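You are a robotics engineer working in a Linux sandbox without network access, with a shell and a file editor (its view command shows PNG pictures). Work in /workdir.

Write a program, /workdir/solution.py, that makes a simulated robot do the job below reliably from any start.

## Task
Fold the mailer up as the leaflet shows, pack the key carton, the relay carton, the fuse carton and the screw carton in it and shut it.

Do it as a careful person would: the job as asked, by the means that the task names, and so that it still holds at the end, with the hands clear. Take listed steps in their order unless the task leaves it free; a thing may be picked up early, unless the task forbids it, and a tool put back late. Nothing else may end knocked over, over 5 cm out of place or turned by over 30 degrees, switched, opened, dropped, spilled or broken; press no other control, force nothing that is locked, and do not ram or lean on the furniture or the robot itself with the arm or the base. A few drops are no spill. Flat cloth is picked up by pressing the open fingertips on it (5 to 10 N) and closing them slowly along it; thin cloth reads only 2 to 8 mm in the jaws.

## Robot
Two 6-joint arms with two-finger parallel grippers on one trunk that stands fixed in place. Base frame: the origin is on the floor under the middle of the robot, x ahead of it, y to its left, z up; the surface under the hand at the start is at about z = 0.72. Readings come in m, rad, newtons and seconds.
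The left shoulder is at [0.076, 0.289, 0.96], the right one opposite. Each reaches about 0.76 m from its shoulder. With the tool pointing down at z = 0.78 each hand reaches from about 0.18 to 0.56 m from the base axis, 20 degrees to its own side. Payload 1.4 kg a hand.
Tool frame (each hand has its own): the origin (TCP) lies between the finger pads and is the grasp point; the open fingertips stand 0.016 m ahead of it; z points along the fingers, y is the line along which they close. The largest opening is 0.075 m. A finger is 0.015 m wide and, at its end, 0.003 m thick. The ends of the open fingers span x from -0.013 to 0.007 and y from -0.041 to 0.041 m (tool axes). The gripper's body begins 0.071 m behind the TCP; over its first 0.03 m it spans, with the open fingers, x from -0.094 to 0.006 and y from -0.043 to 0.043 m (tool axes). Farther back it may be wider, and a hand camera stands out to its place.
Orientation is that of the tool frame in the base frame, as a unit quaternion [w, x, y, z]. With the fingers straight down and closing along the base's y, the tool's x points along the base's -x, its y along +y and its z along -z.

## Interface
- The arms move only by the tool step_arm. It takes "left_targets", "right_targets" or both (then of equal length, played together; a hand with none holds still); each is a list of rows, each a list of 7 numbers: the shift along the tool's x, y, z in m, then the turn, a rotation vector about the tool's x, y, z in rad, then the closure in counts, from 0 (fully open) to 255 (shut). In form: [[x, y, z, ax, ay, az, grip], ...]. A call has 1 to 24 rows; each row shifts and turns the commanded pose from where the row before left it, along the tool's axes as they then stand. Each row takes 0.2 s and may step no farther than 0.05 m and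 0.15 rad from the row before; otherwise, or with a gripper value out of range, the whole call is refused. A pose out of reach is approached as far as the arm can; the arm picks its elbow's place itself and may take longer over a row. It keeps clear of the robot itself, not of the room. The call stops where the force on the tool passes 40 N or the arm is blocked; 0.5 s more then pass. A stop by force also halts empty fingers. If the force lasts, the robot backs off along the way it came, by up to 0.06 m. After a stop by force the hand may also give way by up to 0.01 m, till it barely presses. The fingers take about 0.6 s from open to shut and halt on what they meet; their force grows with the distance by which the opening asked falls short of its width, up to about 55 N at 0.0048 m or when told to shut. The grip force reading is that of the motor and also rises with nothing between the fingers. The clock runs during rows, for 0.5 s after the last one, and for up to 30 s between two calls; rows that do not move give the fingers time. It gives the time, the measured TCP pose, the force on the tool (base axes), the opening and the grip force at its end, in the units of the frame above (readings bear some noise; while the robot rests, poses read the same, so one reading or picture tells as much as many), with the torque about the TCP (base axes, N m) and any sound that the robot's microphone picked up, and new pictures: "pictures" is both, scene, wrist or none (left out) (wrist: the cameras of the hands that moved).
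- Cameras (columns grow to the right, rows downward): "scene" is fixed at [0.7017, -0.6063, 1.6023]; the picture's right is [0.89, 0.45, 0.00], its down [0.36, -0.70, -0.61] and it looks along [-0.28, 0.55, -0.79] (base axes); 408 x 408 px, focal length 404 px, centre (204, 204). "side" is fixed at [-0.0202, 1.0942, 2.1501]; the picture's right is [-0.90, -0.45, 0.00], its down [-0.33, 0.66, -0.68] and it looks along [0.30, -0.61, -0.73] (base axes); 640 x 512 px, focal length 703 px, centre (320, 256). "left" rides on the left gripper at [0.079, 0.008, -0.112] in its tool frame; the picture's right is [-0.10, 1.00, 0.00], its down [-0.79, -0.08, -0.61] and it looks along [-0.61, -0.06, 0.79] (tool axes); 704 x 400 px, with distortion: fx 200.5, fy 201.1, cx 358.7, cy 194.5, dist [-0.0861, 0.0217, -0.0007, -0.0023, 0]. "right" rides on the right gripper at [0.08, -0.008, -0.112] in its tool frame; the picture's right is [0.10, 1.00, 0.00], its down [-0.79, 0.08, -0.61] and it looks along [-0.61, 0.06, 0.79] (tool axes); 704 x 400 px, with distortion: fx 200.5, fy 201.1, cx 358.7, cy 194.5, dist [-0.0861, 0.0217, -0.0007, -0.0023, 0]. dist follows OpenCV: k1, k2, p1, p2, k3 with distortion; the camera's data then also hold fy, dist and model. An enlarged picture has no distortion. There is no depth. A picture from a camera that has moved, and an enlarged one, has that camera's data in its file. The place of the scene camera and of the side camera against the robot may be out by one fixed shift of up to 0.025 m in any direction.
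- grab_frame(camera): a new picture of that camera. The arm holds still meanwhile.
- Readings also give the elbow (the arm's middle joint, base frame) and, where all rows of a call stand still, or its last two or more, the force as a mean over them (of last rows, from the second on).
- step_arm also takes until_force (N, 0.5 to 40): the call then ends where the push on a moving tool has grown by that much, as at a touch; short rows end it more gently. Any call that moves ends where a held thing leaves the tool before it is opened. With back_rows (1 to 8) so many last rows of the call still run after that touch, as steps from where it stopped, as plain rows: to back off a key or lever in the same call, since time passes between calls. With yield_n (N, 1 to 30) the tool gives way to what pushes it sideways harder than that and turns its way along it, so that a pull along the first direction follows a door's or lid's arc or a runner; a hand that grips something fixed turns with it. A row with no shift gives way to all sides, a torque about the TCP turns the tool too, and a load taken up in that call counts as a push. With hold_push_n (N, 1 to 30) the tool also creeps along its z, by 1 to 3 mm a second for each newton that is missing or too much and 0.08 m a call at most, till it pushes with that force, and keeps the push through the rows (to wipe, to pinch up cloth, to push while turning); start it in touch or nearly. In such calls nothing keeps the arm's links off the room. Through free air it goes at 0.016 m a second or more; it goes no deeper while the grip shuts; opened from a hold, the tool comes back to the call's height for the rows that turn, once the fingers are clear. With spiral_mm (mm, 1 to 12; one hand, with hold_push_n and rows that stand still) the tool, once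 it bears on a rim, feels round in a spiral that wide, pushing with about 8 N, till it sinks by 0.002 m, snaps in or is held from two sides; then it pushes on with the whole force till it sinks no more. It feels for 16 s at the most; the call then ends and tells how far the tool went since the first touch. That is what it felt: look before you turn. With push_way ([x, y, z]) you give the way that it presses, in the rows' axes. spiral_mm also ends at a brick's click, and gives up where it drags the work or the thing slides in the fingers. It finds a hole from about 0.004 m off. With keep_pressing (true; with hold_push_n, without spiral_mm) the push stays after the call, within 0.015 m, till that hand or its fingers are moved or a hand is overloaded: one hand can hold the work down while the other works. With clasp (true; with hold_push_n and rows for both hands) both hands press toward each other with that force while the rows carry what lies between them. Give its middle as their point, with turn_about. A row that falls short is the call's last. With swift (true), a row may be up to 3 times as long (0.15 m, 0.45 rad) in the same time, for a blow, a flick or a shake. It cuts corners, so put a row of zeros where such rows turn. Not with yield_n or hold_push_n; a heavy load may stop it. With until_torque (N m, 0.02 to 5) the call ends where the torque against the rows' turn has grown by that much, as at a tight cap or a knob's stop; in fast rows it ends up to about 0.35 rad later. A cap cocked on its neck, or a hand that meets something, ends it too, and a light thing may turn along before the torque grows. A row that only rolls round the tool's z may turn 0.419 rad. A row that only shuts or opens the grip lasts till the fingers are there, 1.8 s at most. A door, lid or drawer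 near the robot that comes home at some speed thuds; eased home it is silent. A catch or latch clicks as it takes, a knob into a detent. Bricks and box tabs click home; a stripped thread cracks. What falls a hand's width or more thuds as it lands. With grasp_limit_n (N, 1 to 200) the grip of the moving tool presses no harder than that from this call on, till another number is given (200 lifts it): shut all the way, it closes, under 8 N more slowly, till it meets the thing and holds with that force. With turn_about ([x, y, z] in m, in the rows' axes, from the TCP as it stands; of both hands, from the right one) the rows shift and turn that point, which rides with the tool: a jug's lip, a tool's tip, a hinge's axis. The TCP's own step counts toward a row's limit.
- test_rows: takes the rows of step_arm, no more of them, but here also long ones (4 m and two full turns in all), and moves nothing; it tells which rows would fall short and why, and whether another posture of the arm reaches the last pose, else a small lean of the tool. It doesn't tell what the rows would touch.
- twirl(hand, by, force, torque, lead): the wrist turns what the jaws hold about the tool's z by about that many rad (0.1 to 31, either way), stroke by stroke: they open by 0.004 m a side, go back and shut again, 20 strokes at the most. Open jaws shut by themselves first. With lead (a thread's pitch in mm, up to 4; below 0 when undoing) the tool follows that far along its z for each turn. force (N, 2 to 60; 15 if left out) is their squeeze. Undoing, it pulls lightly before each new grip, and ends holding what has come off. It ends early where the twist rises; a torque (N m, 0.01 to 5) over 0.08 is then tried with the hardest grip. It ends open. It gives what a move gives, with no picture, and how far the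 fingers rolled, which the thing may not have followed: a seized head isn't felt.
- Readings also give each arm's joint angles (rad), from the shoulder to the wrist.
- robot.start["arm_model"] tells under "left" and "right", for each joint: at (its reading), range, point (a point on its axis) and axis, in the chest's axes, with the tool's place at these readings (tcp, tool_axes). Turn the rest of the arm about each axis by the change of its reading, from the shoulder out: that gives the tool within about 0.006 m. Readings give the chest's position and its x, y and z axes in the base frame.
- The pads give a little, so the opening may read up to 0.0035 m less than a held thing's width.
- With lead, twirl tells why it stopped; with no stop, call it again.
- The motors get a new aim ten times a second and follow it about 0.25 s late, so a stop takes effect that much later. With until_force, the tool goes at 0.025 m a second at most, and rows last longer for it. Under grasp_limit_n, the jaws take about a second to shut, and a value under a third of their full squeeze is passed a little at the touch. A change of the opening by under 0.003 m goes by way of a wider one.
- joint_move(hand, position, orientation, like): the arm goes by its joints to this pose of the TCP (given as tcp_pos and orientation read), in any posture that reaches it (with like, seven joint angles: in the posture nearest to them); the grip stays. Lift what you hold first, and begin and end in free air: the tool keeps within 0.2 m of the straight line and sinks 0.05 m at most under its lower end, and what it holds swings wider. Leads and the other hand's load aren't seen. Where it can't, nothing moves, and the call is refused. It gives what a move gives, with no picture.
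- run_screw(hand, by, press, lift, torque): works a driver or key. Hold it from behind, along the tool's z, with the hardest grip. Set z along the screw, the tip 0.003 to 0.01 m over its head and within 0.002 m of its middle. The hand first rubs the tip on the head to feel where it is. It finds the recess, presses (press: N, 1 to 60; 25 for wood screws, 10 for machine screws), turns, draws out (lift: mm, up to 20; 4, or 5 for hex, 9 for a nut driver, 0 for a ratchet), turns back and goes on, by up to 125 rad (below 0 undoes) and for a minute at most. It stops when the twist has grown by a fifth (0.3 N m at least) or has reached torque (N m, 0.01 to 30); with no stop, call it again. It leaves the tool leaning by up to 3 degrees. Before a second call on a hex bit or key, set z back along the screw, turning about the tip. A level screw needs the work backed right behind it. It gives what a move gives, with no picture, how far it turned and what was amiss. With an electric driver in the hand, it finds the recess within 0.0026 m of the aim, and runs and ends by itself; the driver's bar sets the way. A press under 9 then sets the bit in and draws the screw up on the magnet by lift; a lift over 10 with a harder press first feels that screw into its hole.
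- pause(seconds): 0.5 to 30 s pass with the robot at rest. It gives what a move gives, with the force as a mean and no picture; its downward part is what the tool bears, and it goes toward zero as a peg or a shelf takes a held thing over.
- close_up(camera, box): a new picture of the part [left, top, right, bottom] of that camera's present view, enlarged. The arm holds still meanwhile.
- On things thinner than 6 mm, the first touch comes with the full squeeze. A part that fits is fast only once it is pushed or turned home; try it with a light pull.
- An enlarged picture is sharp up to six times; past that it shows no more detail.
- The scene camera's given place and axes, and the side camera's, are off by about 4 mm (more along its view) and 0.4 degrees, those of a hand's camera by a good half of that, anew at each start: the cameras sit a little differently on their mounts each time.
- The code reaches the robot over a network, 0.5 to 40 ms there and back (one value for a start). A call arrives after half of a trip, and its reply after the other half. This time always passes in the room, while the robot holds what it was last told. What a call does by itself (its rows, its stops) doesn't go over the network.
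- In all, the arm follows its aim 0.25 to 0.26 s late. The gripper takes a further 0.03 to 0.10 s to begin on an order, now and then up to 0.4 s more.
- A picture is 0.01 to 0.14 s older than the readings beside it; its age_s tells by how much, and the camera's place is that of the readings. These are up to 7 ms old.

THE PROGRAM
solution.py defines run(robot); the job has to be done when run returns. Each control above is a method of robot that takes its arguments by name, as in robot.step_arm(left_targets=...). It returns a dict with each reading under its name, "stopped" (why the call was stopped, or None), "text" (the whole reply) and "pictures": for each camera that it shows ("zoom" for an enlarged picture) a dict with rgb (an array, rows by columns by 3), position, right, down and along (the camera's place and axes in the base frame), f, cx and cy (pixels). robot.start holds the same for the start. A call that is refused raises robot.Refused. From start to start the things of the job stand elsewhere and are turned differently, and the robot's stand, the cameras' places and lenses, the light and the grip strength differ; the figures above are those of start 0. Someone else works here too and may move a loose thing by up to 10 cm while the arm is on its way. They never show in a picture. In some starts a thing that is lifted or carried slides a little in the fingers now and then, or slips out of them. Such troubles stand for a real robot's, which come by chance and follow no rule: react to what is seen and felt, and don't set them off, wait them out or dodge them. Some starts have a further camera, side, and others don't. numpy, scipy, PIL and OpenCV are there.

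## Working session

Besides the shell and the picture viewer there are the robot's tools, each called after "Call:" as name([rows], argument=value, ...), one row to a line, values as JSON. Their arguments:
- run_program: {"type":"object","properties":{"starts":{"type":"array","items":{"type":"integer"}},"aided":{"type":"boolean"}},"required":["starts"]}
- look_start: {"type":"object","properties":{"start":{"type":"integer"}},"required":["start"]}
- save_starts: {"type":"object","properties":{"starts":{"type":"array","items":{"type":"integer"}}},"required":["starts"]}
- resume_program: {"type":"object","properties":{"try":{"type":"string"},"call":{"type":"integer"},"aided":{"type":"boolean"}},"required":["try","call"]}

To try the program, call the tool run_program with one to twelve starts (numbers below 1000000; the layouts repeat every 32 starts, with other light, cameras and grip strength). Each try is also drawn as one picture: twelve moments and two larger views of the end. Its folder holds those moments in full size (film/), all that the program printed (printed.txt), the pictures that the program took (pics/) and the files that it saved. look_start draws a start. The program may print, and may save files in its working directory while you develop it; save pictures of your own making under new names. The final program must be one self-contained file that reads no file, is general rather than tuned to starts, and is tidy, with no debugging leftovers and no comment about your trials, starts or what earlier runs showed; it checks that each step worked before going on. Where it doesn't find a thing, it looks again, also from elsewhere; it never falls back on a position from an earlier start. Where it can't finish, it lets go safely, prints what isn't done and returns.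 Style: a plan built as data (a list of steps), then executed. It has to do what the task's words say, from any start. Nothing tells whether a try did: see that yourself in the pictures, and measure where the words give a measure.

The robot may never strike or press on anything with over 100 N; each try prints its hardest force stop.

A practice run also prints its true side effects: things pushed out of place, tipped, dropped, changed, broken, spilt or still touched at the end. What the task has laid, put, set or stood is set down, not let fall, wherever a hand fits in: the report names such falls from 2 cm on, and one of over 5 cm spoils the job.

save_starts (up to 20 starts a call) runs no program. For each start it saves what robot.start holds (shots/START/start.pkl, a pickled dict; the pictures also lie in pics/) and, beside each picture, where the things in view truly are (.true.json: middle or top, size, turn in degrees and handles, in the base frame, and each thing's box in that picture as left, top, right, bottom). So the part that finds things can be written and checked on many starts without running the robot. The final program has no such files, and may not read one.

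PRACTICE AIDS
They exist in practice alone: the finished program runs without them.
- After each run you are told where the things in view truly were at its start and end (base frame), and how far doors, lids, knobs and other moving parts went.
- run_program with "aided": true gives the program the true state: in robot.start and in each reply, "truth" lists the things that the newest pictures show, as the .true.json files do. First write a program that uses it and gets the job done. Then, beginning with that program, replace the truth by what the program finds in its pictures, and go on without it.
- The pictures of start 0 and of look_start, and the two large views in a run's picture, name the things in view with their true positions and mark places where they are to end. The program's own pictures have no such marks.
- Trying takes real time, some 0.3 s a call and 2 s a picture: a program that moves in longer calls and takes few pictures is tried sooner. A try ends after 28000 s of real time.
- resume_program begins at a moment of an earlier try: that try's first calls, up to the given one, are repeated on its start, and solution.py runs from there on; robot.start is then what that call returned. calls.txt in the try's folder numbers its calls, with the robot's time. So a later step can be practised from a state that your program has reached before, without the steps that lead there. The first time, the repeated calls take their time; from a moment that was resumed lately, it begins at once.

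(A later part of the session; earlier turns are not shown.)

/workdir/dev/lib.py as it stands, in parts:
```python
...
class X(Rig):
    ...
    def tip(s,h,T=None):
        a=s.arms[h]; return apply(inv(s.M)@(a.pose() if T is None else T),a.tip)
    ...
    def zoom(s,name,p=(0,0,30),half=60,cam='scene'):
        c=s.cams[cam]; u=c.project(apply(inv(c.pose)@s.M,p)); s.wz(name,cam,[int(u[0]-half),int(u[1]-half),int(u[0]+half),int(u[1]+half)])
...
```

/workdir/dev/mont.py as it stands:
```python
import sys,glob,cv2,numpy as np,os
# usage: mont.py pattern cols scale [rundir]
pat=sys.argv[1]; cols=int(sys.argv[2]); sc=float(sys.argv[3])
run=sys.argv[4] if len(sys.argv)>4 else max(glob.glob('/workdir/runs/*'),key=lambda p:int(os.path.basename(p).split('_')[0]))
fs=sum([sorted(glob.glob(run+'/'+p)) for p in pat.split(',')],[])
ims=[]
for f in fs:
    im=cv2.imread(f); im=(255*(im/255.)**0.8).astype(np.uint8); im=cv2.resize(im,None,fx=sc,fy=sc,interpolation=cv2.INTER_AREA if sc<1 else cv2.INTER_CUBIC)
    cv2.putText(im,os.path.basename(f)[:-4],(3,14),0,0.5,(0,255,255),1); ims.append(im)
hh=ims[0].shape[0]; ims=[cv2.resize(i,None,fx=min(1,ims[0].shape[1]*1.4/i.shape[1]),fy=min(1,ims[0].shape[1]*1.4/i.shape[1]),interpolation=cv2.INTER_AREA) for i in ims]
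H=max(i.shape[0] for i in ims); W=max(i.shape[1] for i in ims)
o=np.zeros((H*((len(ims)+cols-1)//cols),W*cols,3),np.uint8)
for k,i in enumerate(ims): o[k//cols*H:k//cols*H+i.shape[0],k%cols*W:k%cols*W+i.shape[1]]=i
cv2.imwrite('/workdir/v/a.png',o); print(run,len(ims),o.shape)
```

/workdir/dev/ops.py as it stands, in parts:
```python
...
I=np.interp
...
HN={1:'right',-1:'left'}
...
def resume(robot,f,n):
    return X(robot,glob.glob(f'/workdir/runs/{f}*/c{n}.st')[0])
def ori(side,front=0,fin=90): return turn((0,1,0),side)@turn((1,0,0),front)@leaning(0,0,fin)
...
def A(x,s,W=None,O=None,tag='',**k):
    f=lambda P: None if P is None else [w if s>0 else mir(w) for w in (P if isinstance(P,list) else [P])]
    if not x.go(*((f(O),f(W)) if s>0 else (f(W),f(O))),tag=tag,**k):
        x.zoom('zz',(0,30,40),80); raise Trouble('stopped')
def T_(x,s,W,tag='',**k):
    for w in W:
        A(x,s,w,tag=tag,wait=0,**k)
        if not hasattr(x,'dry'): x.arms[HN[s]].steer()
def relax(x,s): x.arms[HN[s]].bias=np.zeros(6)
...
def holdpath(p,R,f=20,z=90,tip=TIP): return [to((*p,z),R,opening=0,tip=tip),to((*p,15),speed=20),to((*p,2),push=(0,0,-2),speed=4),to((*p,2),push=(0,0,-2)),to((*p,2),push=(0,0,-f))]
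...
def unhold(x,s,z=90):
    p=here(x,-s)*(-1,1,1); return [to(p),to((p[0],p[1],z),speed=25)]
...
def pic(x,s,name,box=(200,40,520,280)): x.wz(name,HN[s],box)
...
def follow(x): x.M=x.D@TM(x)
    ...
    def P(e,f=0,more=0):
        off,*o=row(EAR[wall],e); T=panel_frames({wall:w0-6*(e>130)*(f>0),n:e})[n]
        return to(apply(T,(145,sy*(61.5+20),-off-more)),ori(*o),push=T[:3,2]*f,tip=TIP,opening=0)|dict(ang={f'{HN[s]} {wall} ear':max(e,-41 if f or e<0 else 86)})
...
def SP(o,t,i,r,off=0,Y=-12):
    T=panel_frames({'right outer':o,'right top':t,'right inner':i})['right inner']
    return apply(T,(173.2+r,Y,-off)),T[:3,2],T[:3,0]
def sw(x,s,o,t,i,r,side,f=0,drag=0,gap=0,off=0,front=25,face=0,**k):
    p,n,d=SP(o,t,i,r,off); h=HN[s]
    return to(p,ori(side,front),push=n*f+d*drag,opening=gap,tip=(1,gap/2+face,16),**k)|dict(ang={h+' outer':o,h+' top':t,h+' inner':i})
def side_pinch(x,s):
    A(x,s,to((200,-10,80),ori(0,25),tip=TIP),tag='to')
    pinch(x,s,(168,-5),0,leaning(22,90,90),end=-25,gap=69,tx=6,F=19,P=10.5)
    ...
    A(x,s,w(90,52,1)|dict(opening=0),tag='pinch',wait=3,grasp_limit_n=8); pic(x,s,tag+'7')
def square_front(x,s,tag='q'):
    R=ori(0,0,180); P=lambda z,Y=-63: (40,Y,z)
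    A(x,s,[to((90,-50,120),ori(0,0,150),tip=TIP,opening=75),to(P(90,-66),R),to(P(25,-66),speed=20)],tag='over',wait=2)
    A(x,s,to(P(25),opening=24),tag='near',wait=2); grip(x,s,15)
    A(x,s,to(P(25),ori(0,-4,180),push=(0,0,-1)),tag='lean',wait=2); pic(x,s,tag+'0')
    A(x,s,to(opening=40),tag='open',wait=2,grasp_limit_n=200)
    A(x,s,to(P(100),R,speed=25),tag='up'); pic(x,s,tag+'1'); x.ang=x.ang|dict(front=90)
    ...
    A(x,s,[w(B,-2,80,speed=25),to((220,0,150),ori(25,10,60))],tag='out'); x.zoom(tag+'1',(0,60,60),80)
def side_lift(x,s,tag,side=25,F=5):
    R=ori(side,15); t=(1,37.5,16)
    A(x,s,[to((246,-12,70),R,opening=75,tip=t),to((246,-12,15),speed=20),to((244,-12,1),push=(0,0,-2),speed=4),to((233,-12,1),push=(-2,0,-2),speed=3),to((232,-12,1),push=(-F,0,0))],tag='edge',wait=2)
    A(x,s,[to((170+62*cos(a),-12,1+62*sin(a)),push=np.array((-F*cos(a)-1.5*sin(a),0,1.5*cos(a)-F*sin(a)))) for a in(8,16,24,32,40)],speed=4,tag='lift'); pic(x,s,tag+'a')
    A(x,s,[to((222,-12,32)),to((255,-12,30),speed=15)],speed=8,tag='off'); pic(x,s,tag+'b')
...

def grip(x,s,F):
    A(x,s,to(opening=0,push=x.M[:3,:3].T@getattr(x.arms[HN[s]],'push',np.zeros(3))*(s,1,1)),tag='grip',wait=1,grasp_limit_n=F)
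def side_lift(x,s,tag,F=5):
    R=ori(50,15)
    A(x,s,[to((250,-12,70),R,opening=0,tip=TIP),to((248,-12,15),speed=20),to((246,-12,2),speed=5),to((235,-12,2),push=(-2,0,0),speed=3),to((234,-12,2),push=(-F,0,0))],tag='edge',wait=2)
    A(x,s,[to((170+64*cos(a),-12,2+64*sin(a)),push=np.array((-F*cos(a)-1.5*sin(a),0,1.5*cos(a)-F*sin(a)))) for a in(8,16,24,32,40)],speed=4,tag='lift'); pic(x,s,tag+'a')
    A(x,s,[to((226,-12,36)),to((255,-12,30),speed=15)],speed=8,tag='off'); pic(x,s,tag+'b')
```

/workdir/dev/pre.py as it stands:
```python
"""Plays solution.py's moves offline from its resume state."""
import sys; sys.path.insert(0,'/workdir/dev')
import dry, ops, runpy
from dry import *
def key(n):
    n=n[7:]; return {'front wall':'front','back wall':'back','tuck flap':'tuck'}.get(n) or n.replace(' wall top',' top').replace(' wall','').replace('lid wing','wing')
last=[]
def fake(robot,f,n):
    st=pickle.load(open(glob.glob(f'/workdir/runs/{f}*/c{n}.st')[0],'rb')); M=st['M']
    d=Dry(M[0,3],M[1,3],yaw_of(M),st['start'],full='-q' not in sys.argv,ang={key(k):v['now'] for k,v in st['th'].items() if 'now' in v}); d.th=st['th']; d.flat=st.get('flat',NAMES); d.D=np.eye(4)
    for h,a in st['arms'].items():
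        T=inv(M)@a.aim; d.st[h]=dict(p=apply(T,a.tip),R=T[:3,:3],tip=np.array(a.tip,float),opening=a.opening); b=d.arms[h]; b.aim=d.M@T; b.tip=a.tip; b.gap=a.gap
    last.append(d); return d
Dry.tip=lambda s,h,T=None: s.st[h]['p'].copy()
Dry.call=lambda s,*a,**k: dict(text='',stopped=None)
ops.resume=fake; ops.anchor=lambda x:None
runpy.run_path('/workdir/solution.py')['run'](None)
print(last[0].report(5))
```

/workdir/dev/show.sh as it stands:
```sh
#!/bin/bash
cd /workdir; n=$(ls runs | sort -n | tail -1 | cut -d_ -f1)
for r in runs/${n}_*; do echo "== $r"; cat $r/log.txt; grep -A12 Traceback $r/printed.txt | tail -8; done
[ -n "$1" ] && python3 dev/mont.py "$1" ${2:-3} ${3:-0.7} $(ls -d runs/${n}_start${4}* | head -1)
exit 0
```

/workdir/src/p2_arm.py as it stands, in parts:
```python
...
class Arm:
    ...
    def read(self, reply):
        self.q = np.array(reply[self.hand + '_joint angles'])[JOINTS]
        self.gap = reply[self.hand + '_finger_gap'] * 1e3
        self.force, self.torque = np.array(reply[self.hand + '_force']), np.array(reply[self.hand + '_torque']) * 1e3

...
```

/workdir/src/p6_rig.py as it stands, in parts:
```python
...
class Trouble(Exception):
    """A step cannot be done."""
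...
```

View /workdir/v/a.png

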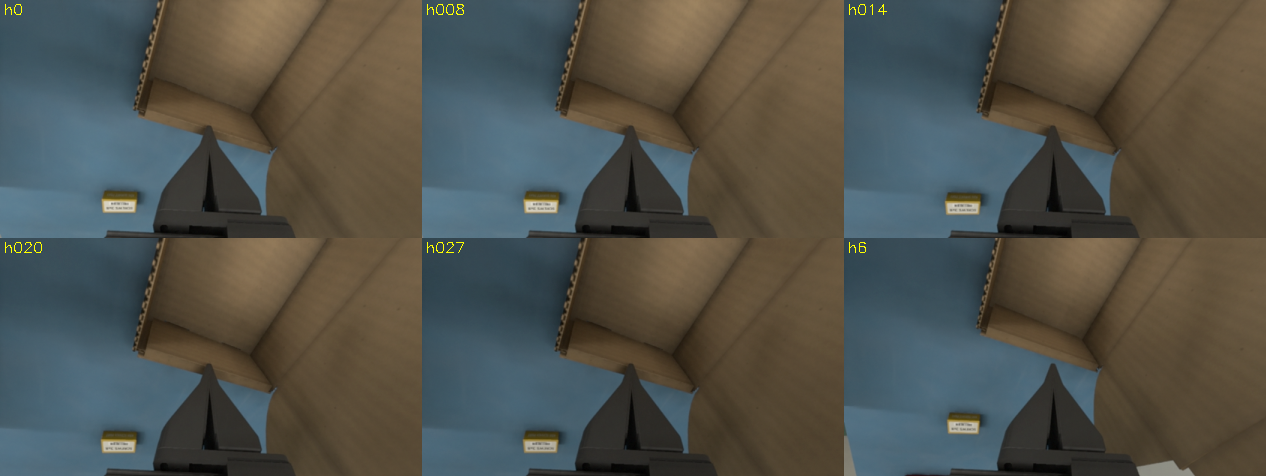

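```bash
cd /workdir; python3 - <<'E'
s=open('/workdir/dev/ops.py').read()
i=s.index('def side_pinch'); j=s.index('def square_front'); k=s.index('def side_lift')
s=s[:i]+s[j:k]+'''def grip(x,s,F):
    A(x,s,to(opening=0,push=x.M[:3,:3].T@getattr(x.arms[HN[s]],'push',np.zeros(3))*(s,1,1)),tag='grip',wait=1,grasp_limit_n=F)
def side_lift(x,s,tag,F=4.5):
    A(x,s,[to((252,-12,70),ori(50,15),opening=0,tip=TIP),to((250,-12,15),speed=20),to((248,-12,2),speed=5),to((240,-12,2),push=(-2,0,0),speed=3),to((239,-12,2),push=(-F,0,0))],tag='edge',wait=2)
    A(x,s,[to((176+63*cos(a),-12,2+63*sin(a)),push=np.array((-f*cos(a)-1.5*sin(a),0,1.5*cos(a)-f*sin(a)))) for a,f in((8,F),(16,F),(26,F),(36,F),(46,4),(56,3),(66,2))],speed=5,tag='lift'); pic(x,s,tag+'a')
    A(x,s,[to((216,-12,50)),to((232,-12,36)),to((255,-12,30),speed=15)],speed=8,tag='off'); pic(x,s,tag+'b')
def side_raise(x,s,tag):
    A(x,s,[to((248,-12,3),ori(50,15),speed=8),to((214,-12,3),speed=6)],tag='under')
    def w(o,r,f): return sw(x,s,o,16,14,r,I(o,(10,90),(50,25)),f,-.5,off=3,front=I(o,(0,60),(15,25)))
    A(x,s,[w(o,r,1.2) for o,r in((0,36),(15,33),(30,30))],speed=10,tag='30'); pic(x,s,tag+'0')
    A(x,s,[w(o,r,f) for o,r,f in((45,28,1.3),(60,26,1.4),(75,24,1.5),(91,22,2))],speed=12,tag='92'); pic(x,s,tag+'1')
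def side_top(x,s,tag):
    for k,W in enumerate(([(30,14,25,30,3.5),(45,14,24,60,4)],[(60,15,22,70,4.5),(75,15,20,70,4.5),(88,15,18,70,4.5)])):
        T_(x,s,[sw(x,s,91,t,i,22,sd,f,gap=g,face=2) for t,i,sd,g,f in W],speed=5,tag='top'); pic(x,s,tag+str(k+2))
def side_down(x,s,tag):
    def w(i,r,f=2.5,t=90,drag=.5):
        p=SP(90,t,i,r)[0]; side=I(i,(14,40),(15,0)); gap=float(np.clip((106.5-p[0])/cos(side),8,75))
        return sw(x,s,90,t,i,r,side,f,drag,gap)
    T_(x,s,[w(15,32,3.5),w(18,42,3),w(25,50)],speed=6,tag='slide'); pic(x,s,tag+'4')
    T_(x,s,[w(i,50) for i in(38,50)],speed=8,tag='50'); relax(x,s)
    A(x,s,[w(62,50,2),w(74,50,1)],speed=8,tag='74'); pic(x,s,tag+'5')
    A(x,s,to((95,-12,17),ori(0,25),tip=TIP),tag='centre'); grip(x,s,35)
    A(x,s,to((99,-12,17)),tag='centre',wait=3); pic(x,s,tag+'6')
    A(x,s,to(opening=35),tag='open',wait=2,grasp_limit_n=200)
    A(x,s,to((100,-25,100),speed=20),tag='up',wait=2); pic(x,s,tag+'7')
    x.ang=x.ang|{HN[s]+' '+n:90 for n in('outer','top','inner')}
def ridge(x,s,tag):
    R=ori(0,12,20); P=lambda z,f=0,**k: to((97,-2,z),R,push=(0,0,-f),tip=(3,0,16),opening=0,**k)
    A(x,s,to((130,-20,120)),unhold(x,s,110)+[to((-220,-20,120))],tag='away')
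    A(x,s,[to((110,-10,110),ori(0,15,45),tip=TIP,opening=0),P(90),P(72,speed=8),P(67,2,speed=3),P(66,14)],tag='ridge',wait=3)
    A(x,s,[P(67),P(110,speed=20)],tag='up',wait=1); pic(x,s,tag+'8')
def side(x,s,tag,hold=((-62,-32),ori(0,11,94))):
    A(x,s,to((230,-12,110),ori(25,15),opening=0,tip=TIP),holdpath(*hold,z=110),tag='hold',wait=2)
    side_lift(x,s,tag); side_raise(x,s,tag); side_top(x,s,tag); side_down(x,s,tag); ridge(x,s,tag)
'''
open('/workdir/dev/ops.py','w').write(s)
E
cat > solution.py <<'E'
import sys; sys.path.insert(0,'/workdir/dev')
from ops import *
def run(robot):
    x=resume(robot,'065',181); follow(x)
    side(x,-1,'k')
E
python3 dev/pre.py | grep "^hold\|^\[\|^away\|^ridge\|^up\|^open\|^74\|^cen"
```

```text
hold.1 | L room 0.87 | R room 0.86 b:lid=11 b:tuck=7 | hands=241
hold.2 | L room 0.87 | R room 0.85 b:lid=8 b:tuck=7 b:ro=9 b:rt=9 b:ri=10 | hands=241
hold.3 | L room 0.87 | R room 0.85 b:lid=8 b:tuck=7 b:ro=9 b:rt=9 b:ri=10 | hands=241
hold.4 | L room 0.87 | R room 0.85 b:lid=8 b:tuck=7 b:ro=9 b:rt=9 b:ri=10 | hands=241
74.0 | L room 1.12 f:lo=2 f:lt=2 | R room 0.85 b:lid=8 b:tuck=7 b:ro=9 b:rt=9 b:ri=10 | hands=40
74.1 | L room 1.15 f:lo=2 f:lt=2 | R room 0.85 b:lid=8 b:tuck=7 b:ro=9 b:rt=9 b:ri=10 | hands=44
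centre.0 | L room 1.15 f:li=-1 | R room 0.85 b:lid=8 b:tuck=7 b:ro=9 b:rt=9 b:ri=10 | hands=45
centre.0 | L room 1.16 f:lfe=-0 f:lo=0 f:lt=-1 f:li=-1 | R room 0.85 b:lid=8 b:tuck=7 b:ro=9 b:rt=9 b:ri=10 | hands=49
open.0 | L room 1.16 f:li=-1 | R room 0.85 b:lid=8 b:tuck=7 b:ro=9 b:rt=9 b:ri=10 | hands=49
up.0 | L room 0.92 | R room 0.85 b:lid=8 b:tuck=7 b:ro=9 b:rt=9 b:ri=10 | hands=52
away.0 | L room 0.91 | R room 0.85 b:lid=8 b:tuck=7 b:ro=9 b:rt=9 b:ri=10 | hands=86
ridge.1 | L room 0.06(j5) | R room 0.88 | hands=167
ridge.2 | L room 0.06(j5) | R room 0.88 | hands=167
ridge.3 | L room 0.06(j5) | R room 0.88 | hands=167
ridge.4 | L room 0.06(j5) | R room 0.88 | hands=167
up.0 | L room 0.06(j5) | R room 0.88 | hands=167
up.1 | L room 0.06(j5) | R room 0.88 | hands=167
[(np.float64(0.06), 'ridge', 'l', 1, ''), (np.float64(0.06), 'ridge', 'l', 2, ''), (np.float64(0.06), 'ridge', 'l', 3, ''), (np.float64(0.06), 'ridge', 'l', 4, ''), (np.float64(0.06), 'up', 'l', 0, '')]
```

Call:
resume_program(try="065_start28", call=181, aided=true)

```text
start 28: the program ran to its end; ended at 361 s after 38 calls; force stops 0; side effects: none; picture: runs/066_start28/film.png
truly, at the start (base frame, m): mailer middle [0.373, -0.12, 0.721], turned -91.0 degrees; key carton middle [0.305, 0.154, 0.728], turned -101.0 degrees; mailer inside top [0.377, -0.12, 0.723], turned -91.0 degrees; relay carton middle [0.5, 0.094, 0.73], turned -6.0 degrees; fuse carton middle [0.466, -0.332, 0.728], turned -17.0 degrees; screw carton middle [0.334, -0.416, 0.728], turned -169.0 degrees; mailer left front ear middle [0.283, 0.009, 0.721], turned to -0.0 degrees (shut 90.0, open 0.0); mailer left outer wall middle [0.375, 0.015, 0.721], turned to 0.0 degrees (shut 90.0, open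 0.0); mailer left wall top middle [0.376, 0.05, 0.721], turned to 0.0 degrees (shut 90.0, open 0.0); mailer right front ear middle [0.28, -0.246, 0.721], turned to -0.0 degrees (shut 90.0, open 0.0); mailer front wall middle [0.28, -0.119, 0.721], turned to 0.0 degrees (shut 90.0, open 0.0); mailer right outer wall middle [0.371, -0.255, 0.721], turned to 0.0 degrees (shut 90.0, open 0.0); mailer left inner wall middle [0.376, 0.084, 0.721], turned to 0.0 degrees (shut 90.0, open 0.0); mailer right wall top middle [0.371, -0.29, 0.721], turned to 0.0 degrees (shut 90.0, open 0.0); mailer right inner wall middle [0.37, -0.324, 0.721], turned to 0.0 degrees (shut 90.0, open 0.0); mailer right back ear middle [0.463, -0.249, 0.721], turned to 0.0 degrees (shut 90.0, open 0.0)
truly, at the end (base frame, m): mailer middle [0.378, -0.121, 0.721], turned -88.0 degrees; key carton middle [0.305, 0.154, 0.728], turned -101.0 degrees; mailer inside top [0.382, -0.121, 0.723], turned -88.0 degrees; relay carton middle [0.5, 0.094, 0.73], turned -6.0 degrees; fuse carton middle [0.466, -0.332, 0.728], turned -17.0 degrees; screw carton middle [0.334, -0.416, 0.728], turned -170.0 degrees; mailer left inner wall middle [0.374, -0.002, 0.79], turned to 45.5 degrees (shut 90.0, open 0.0); mailer left lid wing middle [0.44, -0.003, 0.845], turned to 0.0 degrees (shut 90.0, open 0.0); mailer left wall top middle [0.373, 0.025, 0.771], turned to 55.9 degrees (shut 90.0, open 0.0); mailer left front ear middle [0.341, -0.022, 0.751], turned to 89.2 degrees (shut 90.0, open 0.0); mailer left back ear middle [0.409, -0.019, 0.752], turned to 88.1 degrees (shut 90.0, open 0.0); mailer left outer wall middle [0.374, 0.004, 0.744], turned to 46.4 degrees (shut 90.0, open 0.0); mailer lid middle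 [0.444, -0.119, 0.844], turned to -1.4 degrees (shut 90.0, open 0.0); mailer right lid wing middle [0.449, -0.234, 0.845], turned to -1.5 degrees (shut 90.0, open 0.0); mailer right wall top middle [0.382, -0.221, 0.784], turned to 92.3 degrees (shut 90.0, open 0.0); mailer front wall middle [0.317, -0.123, 0.753], turned to 91.2 degrees (shut 90.0, open 0.0)
truly, parts that move: mailer left front ear turns from 90 (shut) to 0 (open) degrees: -0 at the start, -0 to 116.6 on the way, 89.2 at the end; mailer left outer wall turns from 90 (shut) to 0 (open) degrees: 0 at the start, 0 to 90.4 on the way, 46.4 at the end; mailer left wall top turns from 90 (shut) to 0 (open) degrees: 0 at the start, -0.1 to 98.8 on the way, 55.9 at the end; mailer right front ear turns from 90 (shut) to 0 (open) degrees: -0 at the start, -0 to 90 on the way, 89.6 at the end; mailer front wall turns from 90 (shut) to 0 (open) degrees: 0 at the start, 0 to 91.2 on the way, 91.2 at the end; mailer right outer wall turns from 90 (shut) to 0 (open) degrees: 0 at the start, 0 to 90.4 on the way, 89.6 at the end; mailer left inner wall turns from 90 (shut) to 0 (open) degrees: 0 at the start, 0 to 93.2 on the way, 45.5 at the end; mailer right wall top turns from 90 (shut) to 0 (open) degrees: 0 at the start, 0 to 93.9 on the way, 92.3 at the end
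```

```bash
cd /workdir; dev/show.sh 'ka.png,kb.png,k[0-9].png' 4 0.55
```

```text
== runs/066_start28
#183 hold L[-230,-13,110] e[0,-1,0] F[0,1,0] R[61,-36,3] e[-1,-4,1] F[0,0,25] 
#184 edge L[-236,-15,3] e[3,-3,1] F[-4,-1,0] 
#185 lift L[-204,-16,59] e[-2,-4,-1] F[-4,-2,3] 
    ka B=89 F=86 liw=34 lwt=25 rbe=90 rfe=90 riw=87 row=90 rwt=93 M[-2,0,1],1,0
#187 off L[-255,-14,28] e[0,-2,-2] F[1,-1,1] 
    kb B=89 F=86 liw=13 lwt=9 rbe=90 rfe=90 riw=87 row=90 rwt=93 M[-2,0,1],1,0
#189 under L[-214,-13,3] e[0,-1,0] F[-1,-1,2] 
#190 30 L[-183,-13,59] e[-1,-1,-3] F[-1,0,-2] 
    k0 F=86 lfe=89 liw=24 low=21 lwt=19 rbe=90 rfe=90 riw=87 row=90 rwt=93 M[-2,0,1],1,0
#192 92 L[-92,-16,89] e[1,-4,-4] F[-2,0,0] 
    k1 F=86 lfe=90 liw=19 low=90 lwt=14 rbe=90 rfe=90 riw=87 row=90 rwt=93 M[-2,0,1],1,0
#194 top L[-78,-15,89] e[6,-3,2] F[-1,0,3] 
#195 top L[-72,-14,86] e[7,-2,4] F[2,-1,5] 
    k2 F=86 lbe=90 lfe=90 liw=33 low=90 lwt=31 rfe=90 riw=87 row=90 rwt=93 M[-2,0,1],1,0
#197 top L[-80,-15,67] e[-5,-3,-7] F[0,0,3] 
#198 top L[-80,-14,65] e[-7,-2,-3] F[1,-2,5] 
#199 top L[-74,-13,64] e[0,-1,3] F[-1,-3,7] 
    k3 F=87 lbe=89 lfe=103 liw=33 low=80 lwt=77 rfe=90 riw=87 row=90 rwt=93 M[-2,0,1],1,0
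#201 slide L[-66,-15,58] e[-1,-3,0] F[-1,-3,5] 
#202 slide L[-62,-13,44] e[-6,-1,-9] F[-1,-1,2] 
#203 slide L[-53,-10,42] e[-3,2,-3] F[-2,-2,2] 
    k4 F=91 lbe=89 lfe=90 liw=30 low=88 lwt=94 rfe=90 riw=87 row=90 rwt=92 M[-2,0,1],1,0
#205 50 L[-55,-9,37] e[1,3,2] F[0,0,2] 
#206 50 L[-62,-10,32] e[2,2,4] F[-1,0,3] gap40.8 
#207 74 L[-78,-8,24] e[3,4,7] F[2,0,4] 
    k5 F=91 lbe=90 lfe=90 liw=61 low=90 lwt=99 rfe=90 riw=87 row=90 rwt=92 M[-2,0,1],1,0
#209 centre L[-90,-8,25] e[5,4,8] F[1,0,1] 
#210 grip L[-91,-9,25] e[4,3,8] F[-5,-1,4] gap20.4 
#211 centre L[-93,-9,25] e[6,3,8] F[-2,-1,5] gap16.6 
    k6 F=91 lbe=90 lfe=90 liw=93 low=90 lwt=76 rfe=90 riw=87 row=90 rwt=92 M[-2,0,1],1,0
#213 open L[-92,-8,24] e[7,4,7] F[1,0,1] 
#214 up L[-99,-26,99] e[1,-1,-1] F[0,0,0] 
    k7 F=91 lfe=89 liw=46 low=51 lwt=56 rfe=90 riw=87 row=90 rwt=92 M[-2,0,1],1,0
#216 away L[-130,-21,119] e[0,-1,-1] F[1,0,0] R[220,-23,118] e[0,-3,-2] F[-1,-1,0] 
#217 ridge L[-99,-2,67] e[-2,0,1] F[-1,0,16] !!room[0.75 0.64 1.71 0.66 1.7  2.08] 
#218 up L[-99,-4,109] e[-2,-2,-1] F[0,0,-1] !!room[0.75 0.56 1.64 0.81 1.7  2.08] 
    k8 F=91 lbe=88 lfe=89 liw=46 low=46 lwt=56 lid=-1 rlw=-2 rwt=92 M[-2,0,1],1,0
runs/066_start28 11 (654, 1548, 3)
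```

View /workdir/v/a.png

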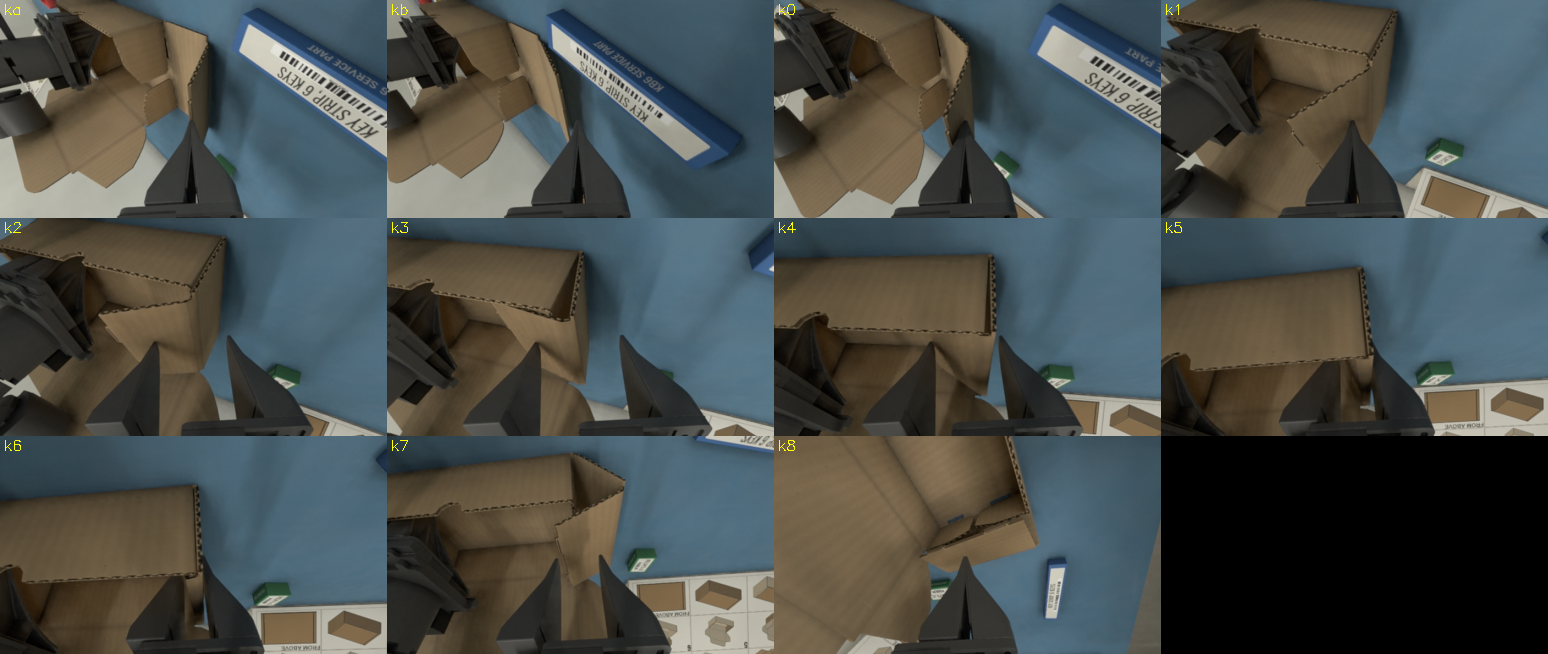

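```bash
cd /workdir; python3 - <<'E'
s=open('/workdir/dev/ops.py').read()
s=s.replace("""    A(x,s,to((95,-12,17),ori(0,25),tip=TIP),tag='centre'); grip(x,s,35)
    A(x,s,to((99,-12,17)),tag='centre',wait=3); pic(x,s,tag+'6')
""","""    side_seat(x,s,tag)
def side_seat(x,s,tag):
    A(x,s,to((93,-12,14),ori(0,25),tip=TIP,push=(0,0,-1)),tag='centre',wait=2); grip(x,s,200)
    for k in range(5):
        A(x,s,to((99,-12,15)),tag='centre',wait=3)
        if x.arms[HN[s]].gap<11 or hasattr(x,'dry'): break
    else: raise Trouble('not seated')
    pic(x,s,tag+'6')
""").replace("R=ori(0,12,20); P","R=ori(0,12,35); P")
open('/workdir/dev/ops.py','w').write(s)
E
cat > solution.py <<'E'
import sys; sys.path.insert(0,'/workdir/dev')
from ops import *
def run(robot):
    x=resume(robot,'066',208)
    side_seat(x,-1,'k'); ridge(x,-1,'k'); x.zoom('k9',(0,30,60),80)
E
python3 dev/pre.py -q
```

```text
[(np.float64(0.2), 'centre', 'l', 0, 'plat'), (np.float64(0.21), 'grip', 'l', 0, 'plat'), (np.float64(0.23), 'centre', 'l', 0, 'plat'), (np.float64(0.23), 'open', 'l', 0, 'plat'), (np.float64(0.25), 'away', 'r', 0, 'plat')]
```

Call:
resume_program(try="066_start28", call=208, aided=true)

```text
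start 28: the program ran to its end; ended at 360 s after 12 calls; force stops 0; side effects: none; picture: runs/067_start28/film.png
truly, at the start (base frame, m): mailer middle [0.373, -0.12, 0.721], turned -91.0 degrees; key carton middle [0.305, 0.154, 0.728], turned -101.0 degrees; mailer inside top [0.377, -0.12, 0.723], turned -91.0 degrees; relay carton middle [0.5, 0.094, 0.73], turned -6.0 degrees; fuse carton middle [0.466, -0.332, 0.728], turned -17.0 degrees; screw carton middle [0.334, -0.416, 0.728], turned -169.0 degrees; mailer left front ear middle [0.283, 0.009, 0.721], turned to -0.0 degrees (shut 90.0, open 0.0); mailer left outer wall middle [0.375, 0.015, 0.721], turned to 0.0 degrees (shut 90.0, open 0.0); mailer left wall top middle [0.376, 0.05, 0.721], turned to 0.0 degrees (shut 90.0, open 0.0); mailer right front ear middle [0.28, -0.246, 0.721], turned to -0.0 degrees (shut 90.0, open 0.0); mailer front wall middle [0.28, -0.119, 0.721], turned to 0.0 degrees (shut 90.0, open 0.0); mailer right outer wall middle [0.371, -0.255, 0.721], turned to 0.0 degrees (shut 90.0, open 0.0); mailer left inner wall middle [0.376, 0.084, 0.721], turned to 0.0 degrees (shut 90.0, open 0.0); mailer right wall top middle [0.371, -0.29, 0.721], turned to 0.0 degrees (shut 90.0, open 0.0); mailer right inner wall middle [0.37, -0.324, 0.721], turned to 0.0 degrees (shut 90.0, open 0.0); mailer right back ear middle [0.463, -0.249, 0.721], turned to 0.0 degrees (shut 90.0, open 0.0)
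truly, at the end (base frame, m): mailer middle [0.378, -0.121, 0.721], turned -88.0 degrees; key carton middle [0.305, 0.154, 0.728], turned -101.0 degrees; mailer inside top [0.382, -0.121, 0.723], turned -88.0 degrees; relay carton middle [0.5, 0.094, 0.73], turned -6.0 degrees; fuse carton middle [0.466, -0.332, 0.728], turned -17.0 degrees; screw carton middle [0.334, -0.416, 0.728], turned -170.0 degrees; mailer left inner wall middle [0.374, -0.008, 0.784], turned to 59.5 degrees (shut 90.0, open 0.0); mailer left lid wing middle [0.44, -0.003, 0.845], turned to 0.0 degrees (shut 90.0, open 0.0); mailer left wall top middle [0.373, 0.022, 0.773], turned to 56.2 degrees (shut 90.0, open 0.0); mailer left front ear middle [0.341, -0.022, 0.751], turned to 89.2 degrees (shut 90.0, open 0.0); mailer left back ear middle [0.409, -0.019, 0.752], turned to 88.2 degrees (shut 90.0, open 0.0); mailer left outer wall middle [0.374, 0.003, 0.746], turned to 49.2 degrees (shut 90.0, open 0.0); mailer lid middle [0.444, -0.119, 0.844], turned to -1.4 degrees (shut 90.0, open 0.0); mailer right lid wing middle [0.449, -0.234, 0.845], turned to -1.5 degrees (shut 90.0, open 0.0); mailer right wall top middle [0.382, -0.221, 0.784], turned to 92.3 degrees (shut 90.0, open 0.0); mailer front wall middle [0.317, -0.123, 0.753], turned to 91.2 degrees (shut 90.0, open 0.0)
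truly, parts that move: mailer left front ear turns from 90 (shut) to 0 (open) degrees: -0 at the start, -0 to 116.6 on the way, 89.2 at the end; mailer left outer wall turns from 90 (shut) to 0 (open) degrees: 0 at the start, 0 to 90.4 on the way, 49.2 at the end; mailer left wall top turns from 90 (shut) to 0 (open) degrees: 0 at the start, -0.1 to 98.8 on the way, 56.2 at the end; mailer right front ear turns from 90 (shut) to 0 (open) degrees: -0 at the start, -0 to 89.6 on the way, 89.6 at the end; mailer front wall turns from 90 (shut) to 0 (open) degrees: 0 at the start, 0 to 91.2 on the way, 91.2 at the end; mailer right outer wall turns from 90 (shut) to 0 (open) degrees: 0 at the start, 0 to 89.6 on the way, 89.6 at the end; mailer left inner wall turns from 90 (shut) to 0 (open) degrees: 0 at the start, 0 to 111.3 on the way, 59.5 at the end; mailer right wall top turns from 90 (shut) to 0 (open) degrees: 0 at the start, 0 to 92.7 on the way, 92.3 at the end
```

```bash
cd /workdir; dev/show.sh 'k[0-9].png' 4 0.55
```

```text
== runs/067_start28
#209 centre L[-90,-9,23] e[3,3,9] F[-2,-1,5] 
#210 grip L[-96,-10,24] e[-3,2,10] F[-4,-2,9] gap8.6 
#211 centre L[-98,-8,24] e[1,4,9] F[0,0,3] gap8.3 
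    k6 F=91 lbe=90 lfe=90 liw=111 low=90 lwt=69 rfe=90 riw=87 row=90 rwt=92 M[-2,0,1],1,0
#213 open L[-94,-9,24] e[5,3,9] F[0,0,2] 
#214 up L[-100,-26,99] e[0,-1,-1] F[-1,0,0] 
    k7 F=91 lfe=89 liw=59 low=51 lwt=56 rfe=90 riw=87 row=90 rwt=92 M[-2,0,1],1,0
#216 away L[-130,-21,119] e[0,-1,-1] F[1,1,-1] R[220,-24,118] e[0,-4,-2] F[0,-1,0] 
#217 ridge L[-98,-3,67] e[-1,-1,1] F[0,-1,16] 
#218 up L[-96,-4,109] e[1,-2,-1] F[0,0,0] 
    k8 F=91 lbe=88 lfe=89 liw=60 low=49 lwt=56 lid=-1 rlw=-2 rwt=92 M[-2,0,1],1,0
    k9 F=91 lbe=88 lfe=89 liw=60 low=49 lwt=56 lid=-1 rlw=-2 rwt=92 M[-2,0,1],1,0
runs/067_start28 4 (224, 1548, 3)
```

View /workdir/v/a.png

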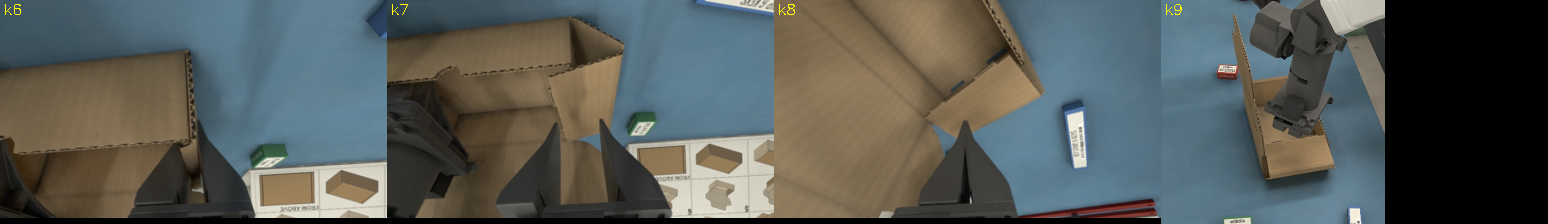

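```bash
cd /workdir; cat > solution.py <<'E'
import sys; sys.path.insert(0,'/workdir/dev')
from ops import *
def run(robot):
    x=resume(robot,'067',212); s=-1
    grip(x,s,7); A(x,s,to(),tag='wait',wait=3); pic(x,s,'k0')
    for k,F in enumerate((6,12,17,22)):
        z=x.tip(HN[s])[2]
        if z<9: break
        A(x,s,to((99,-12,z-3),push=(0,0,-F)),tag='down',wait=2); pic(x,s,f'k1{k}')
    A(x,s,to((99,-12,x.tip(HN[s])[2])),tag='ease')
    A(x,s,to(opening=35),tag='open',wait=2,grasp_limit_n=200)
    A(x,s,to((100,-25,100),speed=20),tag='up',wait=2); pic(x,s,'k7')
    ridge(x,-1,'k'); x.zoom('k9',(0,30,60),80)
E
python3 dev/pre.py -q
```

```text
[(np.float64(0.09), 'down', 'l', 0, 'plat'), (np.float64(0.15), 'down', 'l', 0, 'plat'), (np.float64(0.21), 'ease', 'l', 0, 'plat'), (np.float64(0.21), 'grip', 'l', 0, 'plat'), (np.float64(0.21), 'open', 'l', 0, 'plat')]
```

Call:
resume_program(try="067_start28", call=212, aided=true)

```text
start 28: the program ran to its end; ended at 370 s after 20 calls; force stops 0; side effects: none; picture: runs/068_start28/film.png
truly, at the start (base frame, m): mailer middle [0.373, -0.12, 0.721], turned -91.0 degrees; key carton middle [0.305, 0.154, 0.728], turned -101.0 degrees; mailer inside top [0.377, -0.12, 0.723], turned -91.0 degrees; relay carton middle [0.5, 0.094, 0.73], turned -6.0 degrees; fuse carton middle [0.466, -0.332, 0.728], turned -17.0 degrees; screw carton middle [0.334, -0.416, 0.728], turned -169.0 degrees; mailer left front ear middle [0.283, 0.009, 0.721], turned to -0.0 degrees (shut 90.0, open 0.0); mailer left outer wall middle [0.375, 0.015, 0.721], turned to 0.0 degrees (shut 90.0, open 0.0); mailer left wall top middle [0.376, 0.05, 0.721], turned to 0.0 degrees (shut 90.0, open 0.0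); mailer right front ear middle [0.28, -0.246, 0.721], turned to -0.0 degrees (shut 90.0, open 0.0); mailer front wall middle [0.28, -0.119, 0.721], turned to 0.0 degrees (shut 90.0, open 0.0); mailer right outer wall middle [0.371, -0.255, 0.721], turned to 0.0 degrees (shut 90.0, open 0.0); mailer left inner wall middle [0.376, 0.084, 0.721], turned to 0.0 degrees (shut 90.0, open 0.0); mailer right wall top middle [0.371, -0.29, 0.721], turned to 0.0 degrees (shut 90.0, open 0.0); mailer right inner wall middle [0.37, -0.324, 0.721], turned to 0.0 degrees (shut 90.0, open 0.0); mailer right back ear middle [0.463, -0.249, 0.721], turned to 0.0 degrees (shut 90.0, open 0.0)
truly, at the end (base frame, m): mailer middle [0.378, -0.121, 0.721], turned -88.0 degrees; key carton middle [0.305, 0.154, 0.728], turned -101.0 degrees; mailer inside top [0.382, -0.121, 0.723], turned -88.0 degrees; relay carton middle [0.5, 0.094, 0.73], turned -6.0 degrees; fuse carton middle [0.466, -0.332, 0.728], turned -17.0 degrees; screw carton middle [0.334, -0.416, 0.728], turned -170.0 degrees; mailer left wall top middle [0.375, -0.021, 0.784], turned to 91.5 degrees (shut 90.0, open 0.0); mailer left lid wing middle [0.44, -0.003, 0.845], turned to 0.0 degrees (shut 90.0, open 0.0); mailer left inner wall middle [0.375, -0.025, 0.753], turned to 87.8 degrees (shut 90.0, open 0.0); mailer left outer wall middle [0.375, -0.017, 0.753], turned to 89.6 degrees (shut 90.0, open 0.0); mailer left back ear middle [0.409, -0.02, 0.752], turned to 89.5 degrees (shut 90.0, open 0.0); mailer lid middle [0.444, -0.119, 0.844], turned to -1.5 degrees (shut 90.0, open 0.0); mailer right lid wing middle [0.449, -0.234, 0.845], turned to -1.5 degrees (shut 90.0, open 0.0); mailer right wall top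 middle [0.382, -0.221, 0.784], turned to 92.3 degrees (shut 90.0, open 0.0); mailer front wall middle [0.317, -0.123, 0.753], turned to 91.2 degrees (shut 90.0, open 0.0); mailer back wall middle [0.44, -0.119, 0.753], turned to 88.5 degrees (shut 90.0, open 0.0)
truly, parts that move: mailer left front ear turns from 90 (shut) to 0 (open) degrees: -0 at the start, -0 to 90 on the way, 89.6 at the end; mailer left outer wall turns from 90 (shut) to 0 (open) degrees: 0 at the start, 0 to 90.4 on the way, 89.6 at the end; mailer left wall top turns from 90 (shut) to 0 (open) degrees: 0 at the start, 0 to 98.8 on the way, 91.5 at the end; mailer right front ear turns from 90 (shut) to 0 (open) degrees: -0 at the start, -0 to -0 on the way, -0 at the end; mailer front wall turns from 90 (shut) to 0 (open) degrees: 0 at the start, 0 to 91.2 on the way, 91.2 at the end; mailer right outer wall turns from 90 (shut) to 0 (open) degrees: 0 at the start, 0 to 89.6 on the way, 89.6 at the end; mailer left inner wall turns from 90 (shut) to 0 (open) degrees: 0 at the start, 0 to 111.3 on the way, 87.8 at the end; mailer right wall top turns from 90 (shut) to 0 (open) degrees: 0 at the start, 0 to 92.4 on the way, 92.3 at the end
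```

```bash
cd /workdir; dev/show.sh
```

```text
== runs/068_start28
#213 grip L[-98,-8,24] e[1,4,9] F[1,0,3] gap9.1 
#214 wait L[-98,-8,24] e[1,4,9] F[0,0,2] gap9.1 
    k0 B=89 F=91 lfe=90 liw=111 low=90 lwt=69 rbe=90 riw=87 row=90 rwt=92 M[-2,0,1],1,0
#216 down L[-98,-8,24] e[1,4,3] F[1,1,4] gap9.1 
    k10 B=89 F=91 lfe=90 liw=111 low=90 lwt=69 rbe=90 riw=87 row=90 rwt=92 M[-2,0,1],1,0
#218 down L[-97,-8,24] e[2,4,3] F[1,0,8] gap9.1 
    k11 B=89 F=91 lfe=90 liw=108 low=90 lwt=72 rbe=90 riw=87 row=90 rwt=92 M[-2,0,1],1,0
#220 down L[-96,-7,23] e[3,5,2] F[2,1,14] gap9.4  | heard: click, click
    k12 B=89 F=91 lfe=90 liw=100 low=90 lwt=81 rbe=90 riw=87 row=90 rwt=92 M[-2,0,1],1,0
#222 down L[-97,-13,6] e[2,-1,-14] F[3,3,11] gap9.5 
    k13 B=89 F=91 lfe=90 liw=96 low=90 lwt=85 riw=87 rlw=-2 row=90 rwt=92 M[-2,0,1],1,0
#224 ease L[-97,-13,6] e[2,-1,0] F[-1,-1,3] gap9.4 
#225 open L[-108,-14,7] e[-9,-2,1] F[-2,-1,6] 
#226 up L[-102,-26,98] e[-2,-1,-2] F[0,0,-1] 
    k7 B=89 F=91 lfe=90 liw=95 low=90 lwt=84 riw=87 row=90 rwt=92 M[-2,0,1],1,0
#228 away L[-129,-21,119] e[1,-1,-1] F[0,1,-1] R[219,-24,118] e[-1,-4,-2] F[0,-1,1] 
#229 ridge L[-97,-4,66] e[0,-2,0] F[-1,-1,16] 
#230 up L[-96,-4,108] e[1,-2,-2] F[0,0,-1] 
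    k8 B=88 F=91 liw=88 low=90 lwt=92 lid=-2 rlw=-2 rwt=92 M[-2,0,1],1,0
    k9 B=88 F=91 liw=88 low=90 lwt=92 lid=-2 rlw=-2 rwt=92 M[-2,0,1],1,0
```

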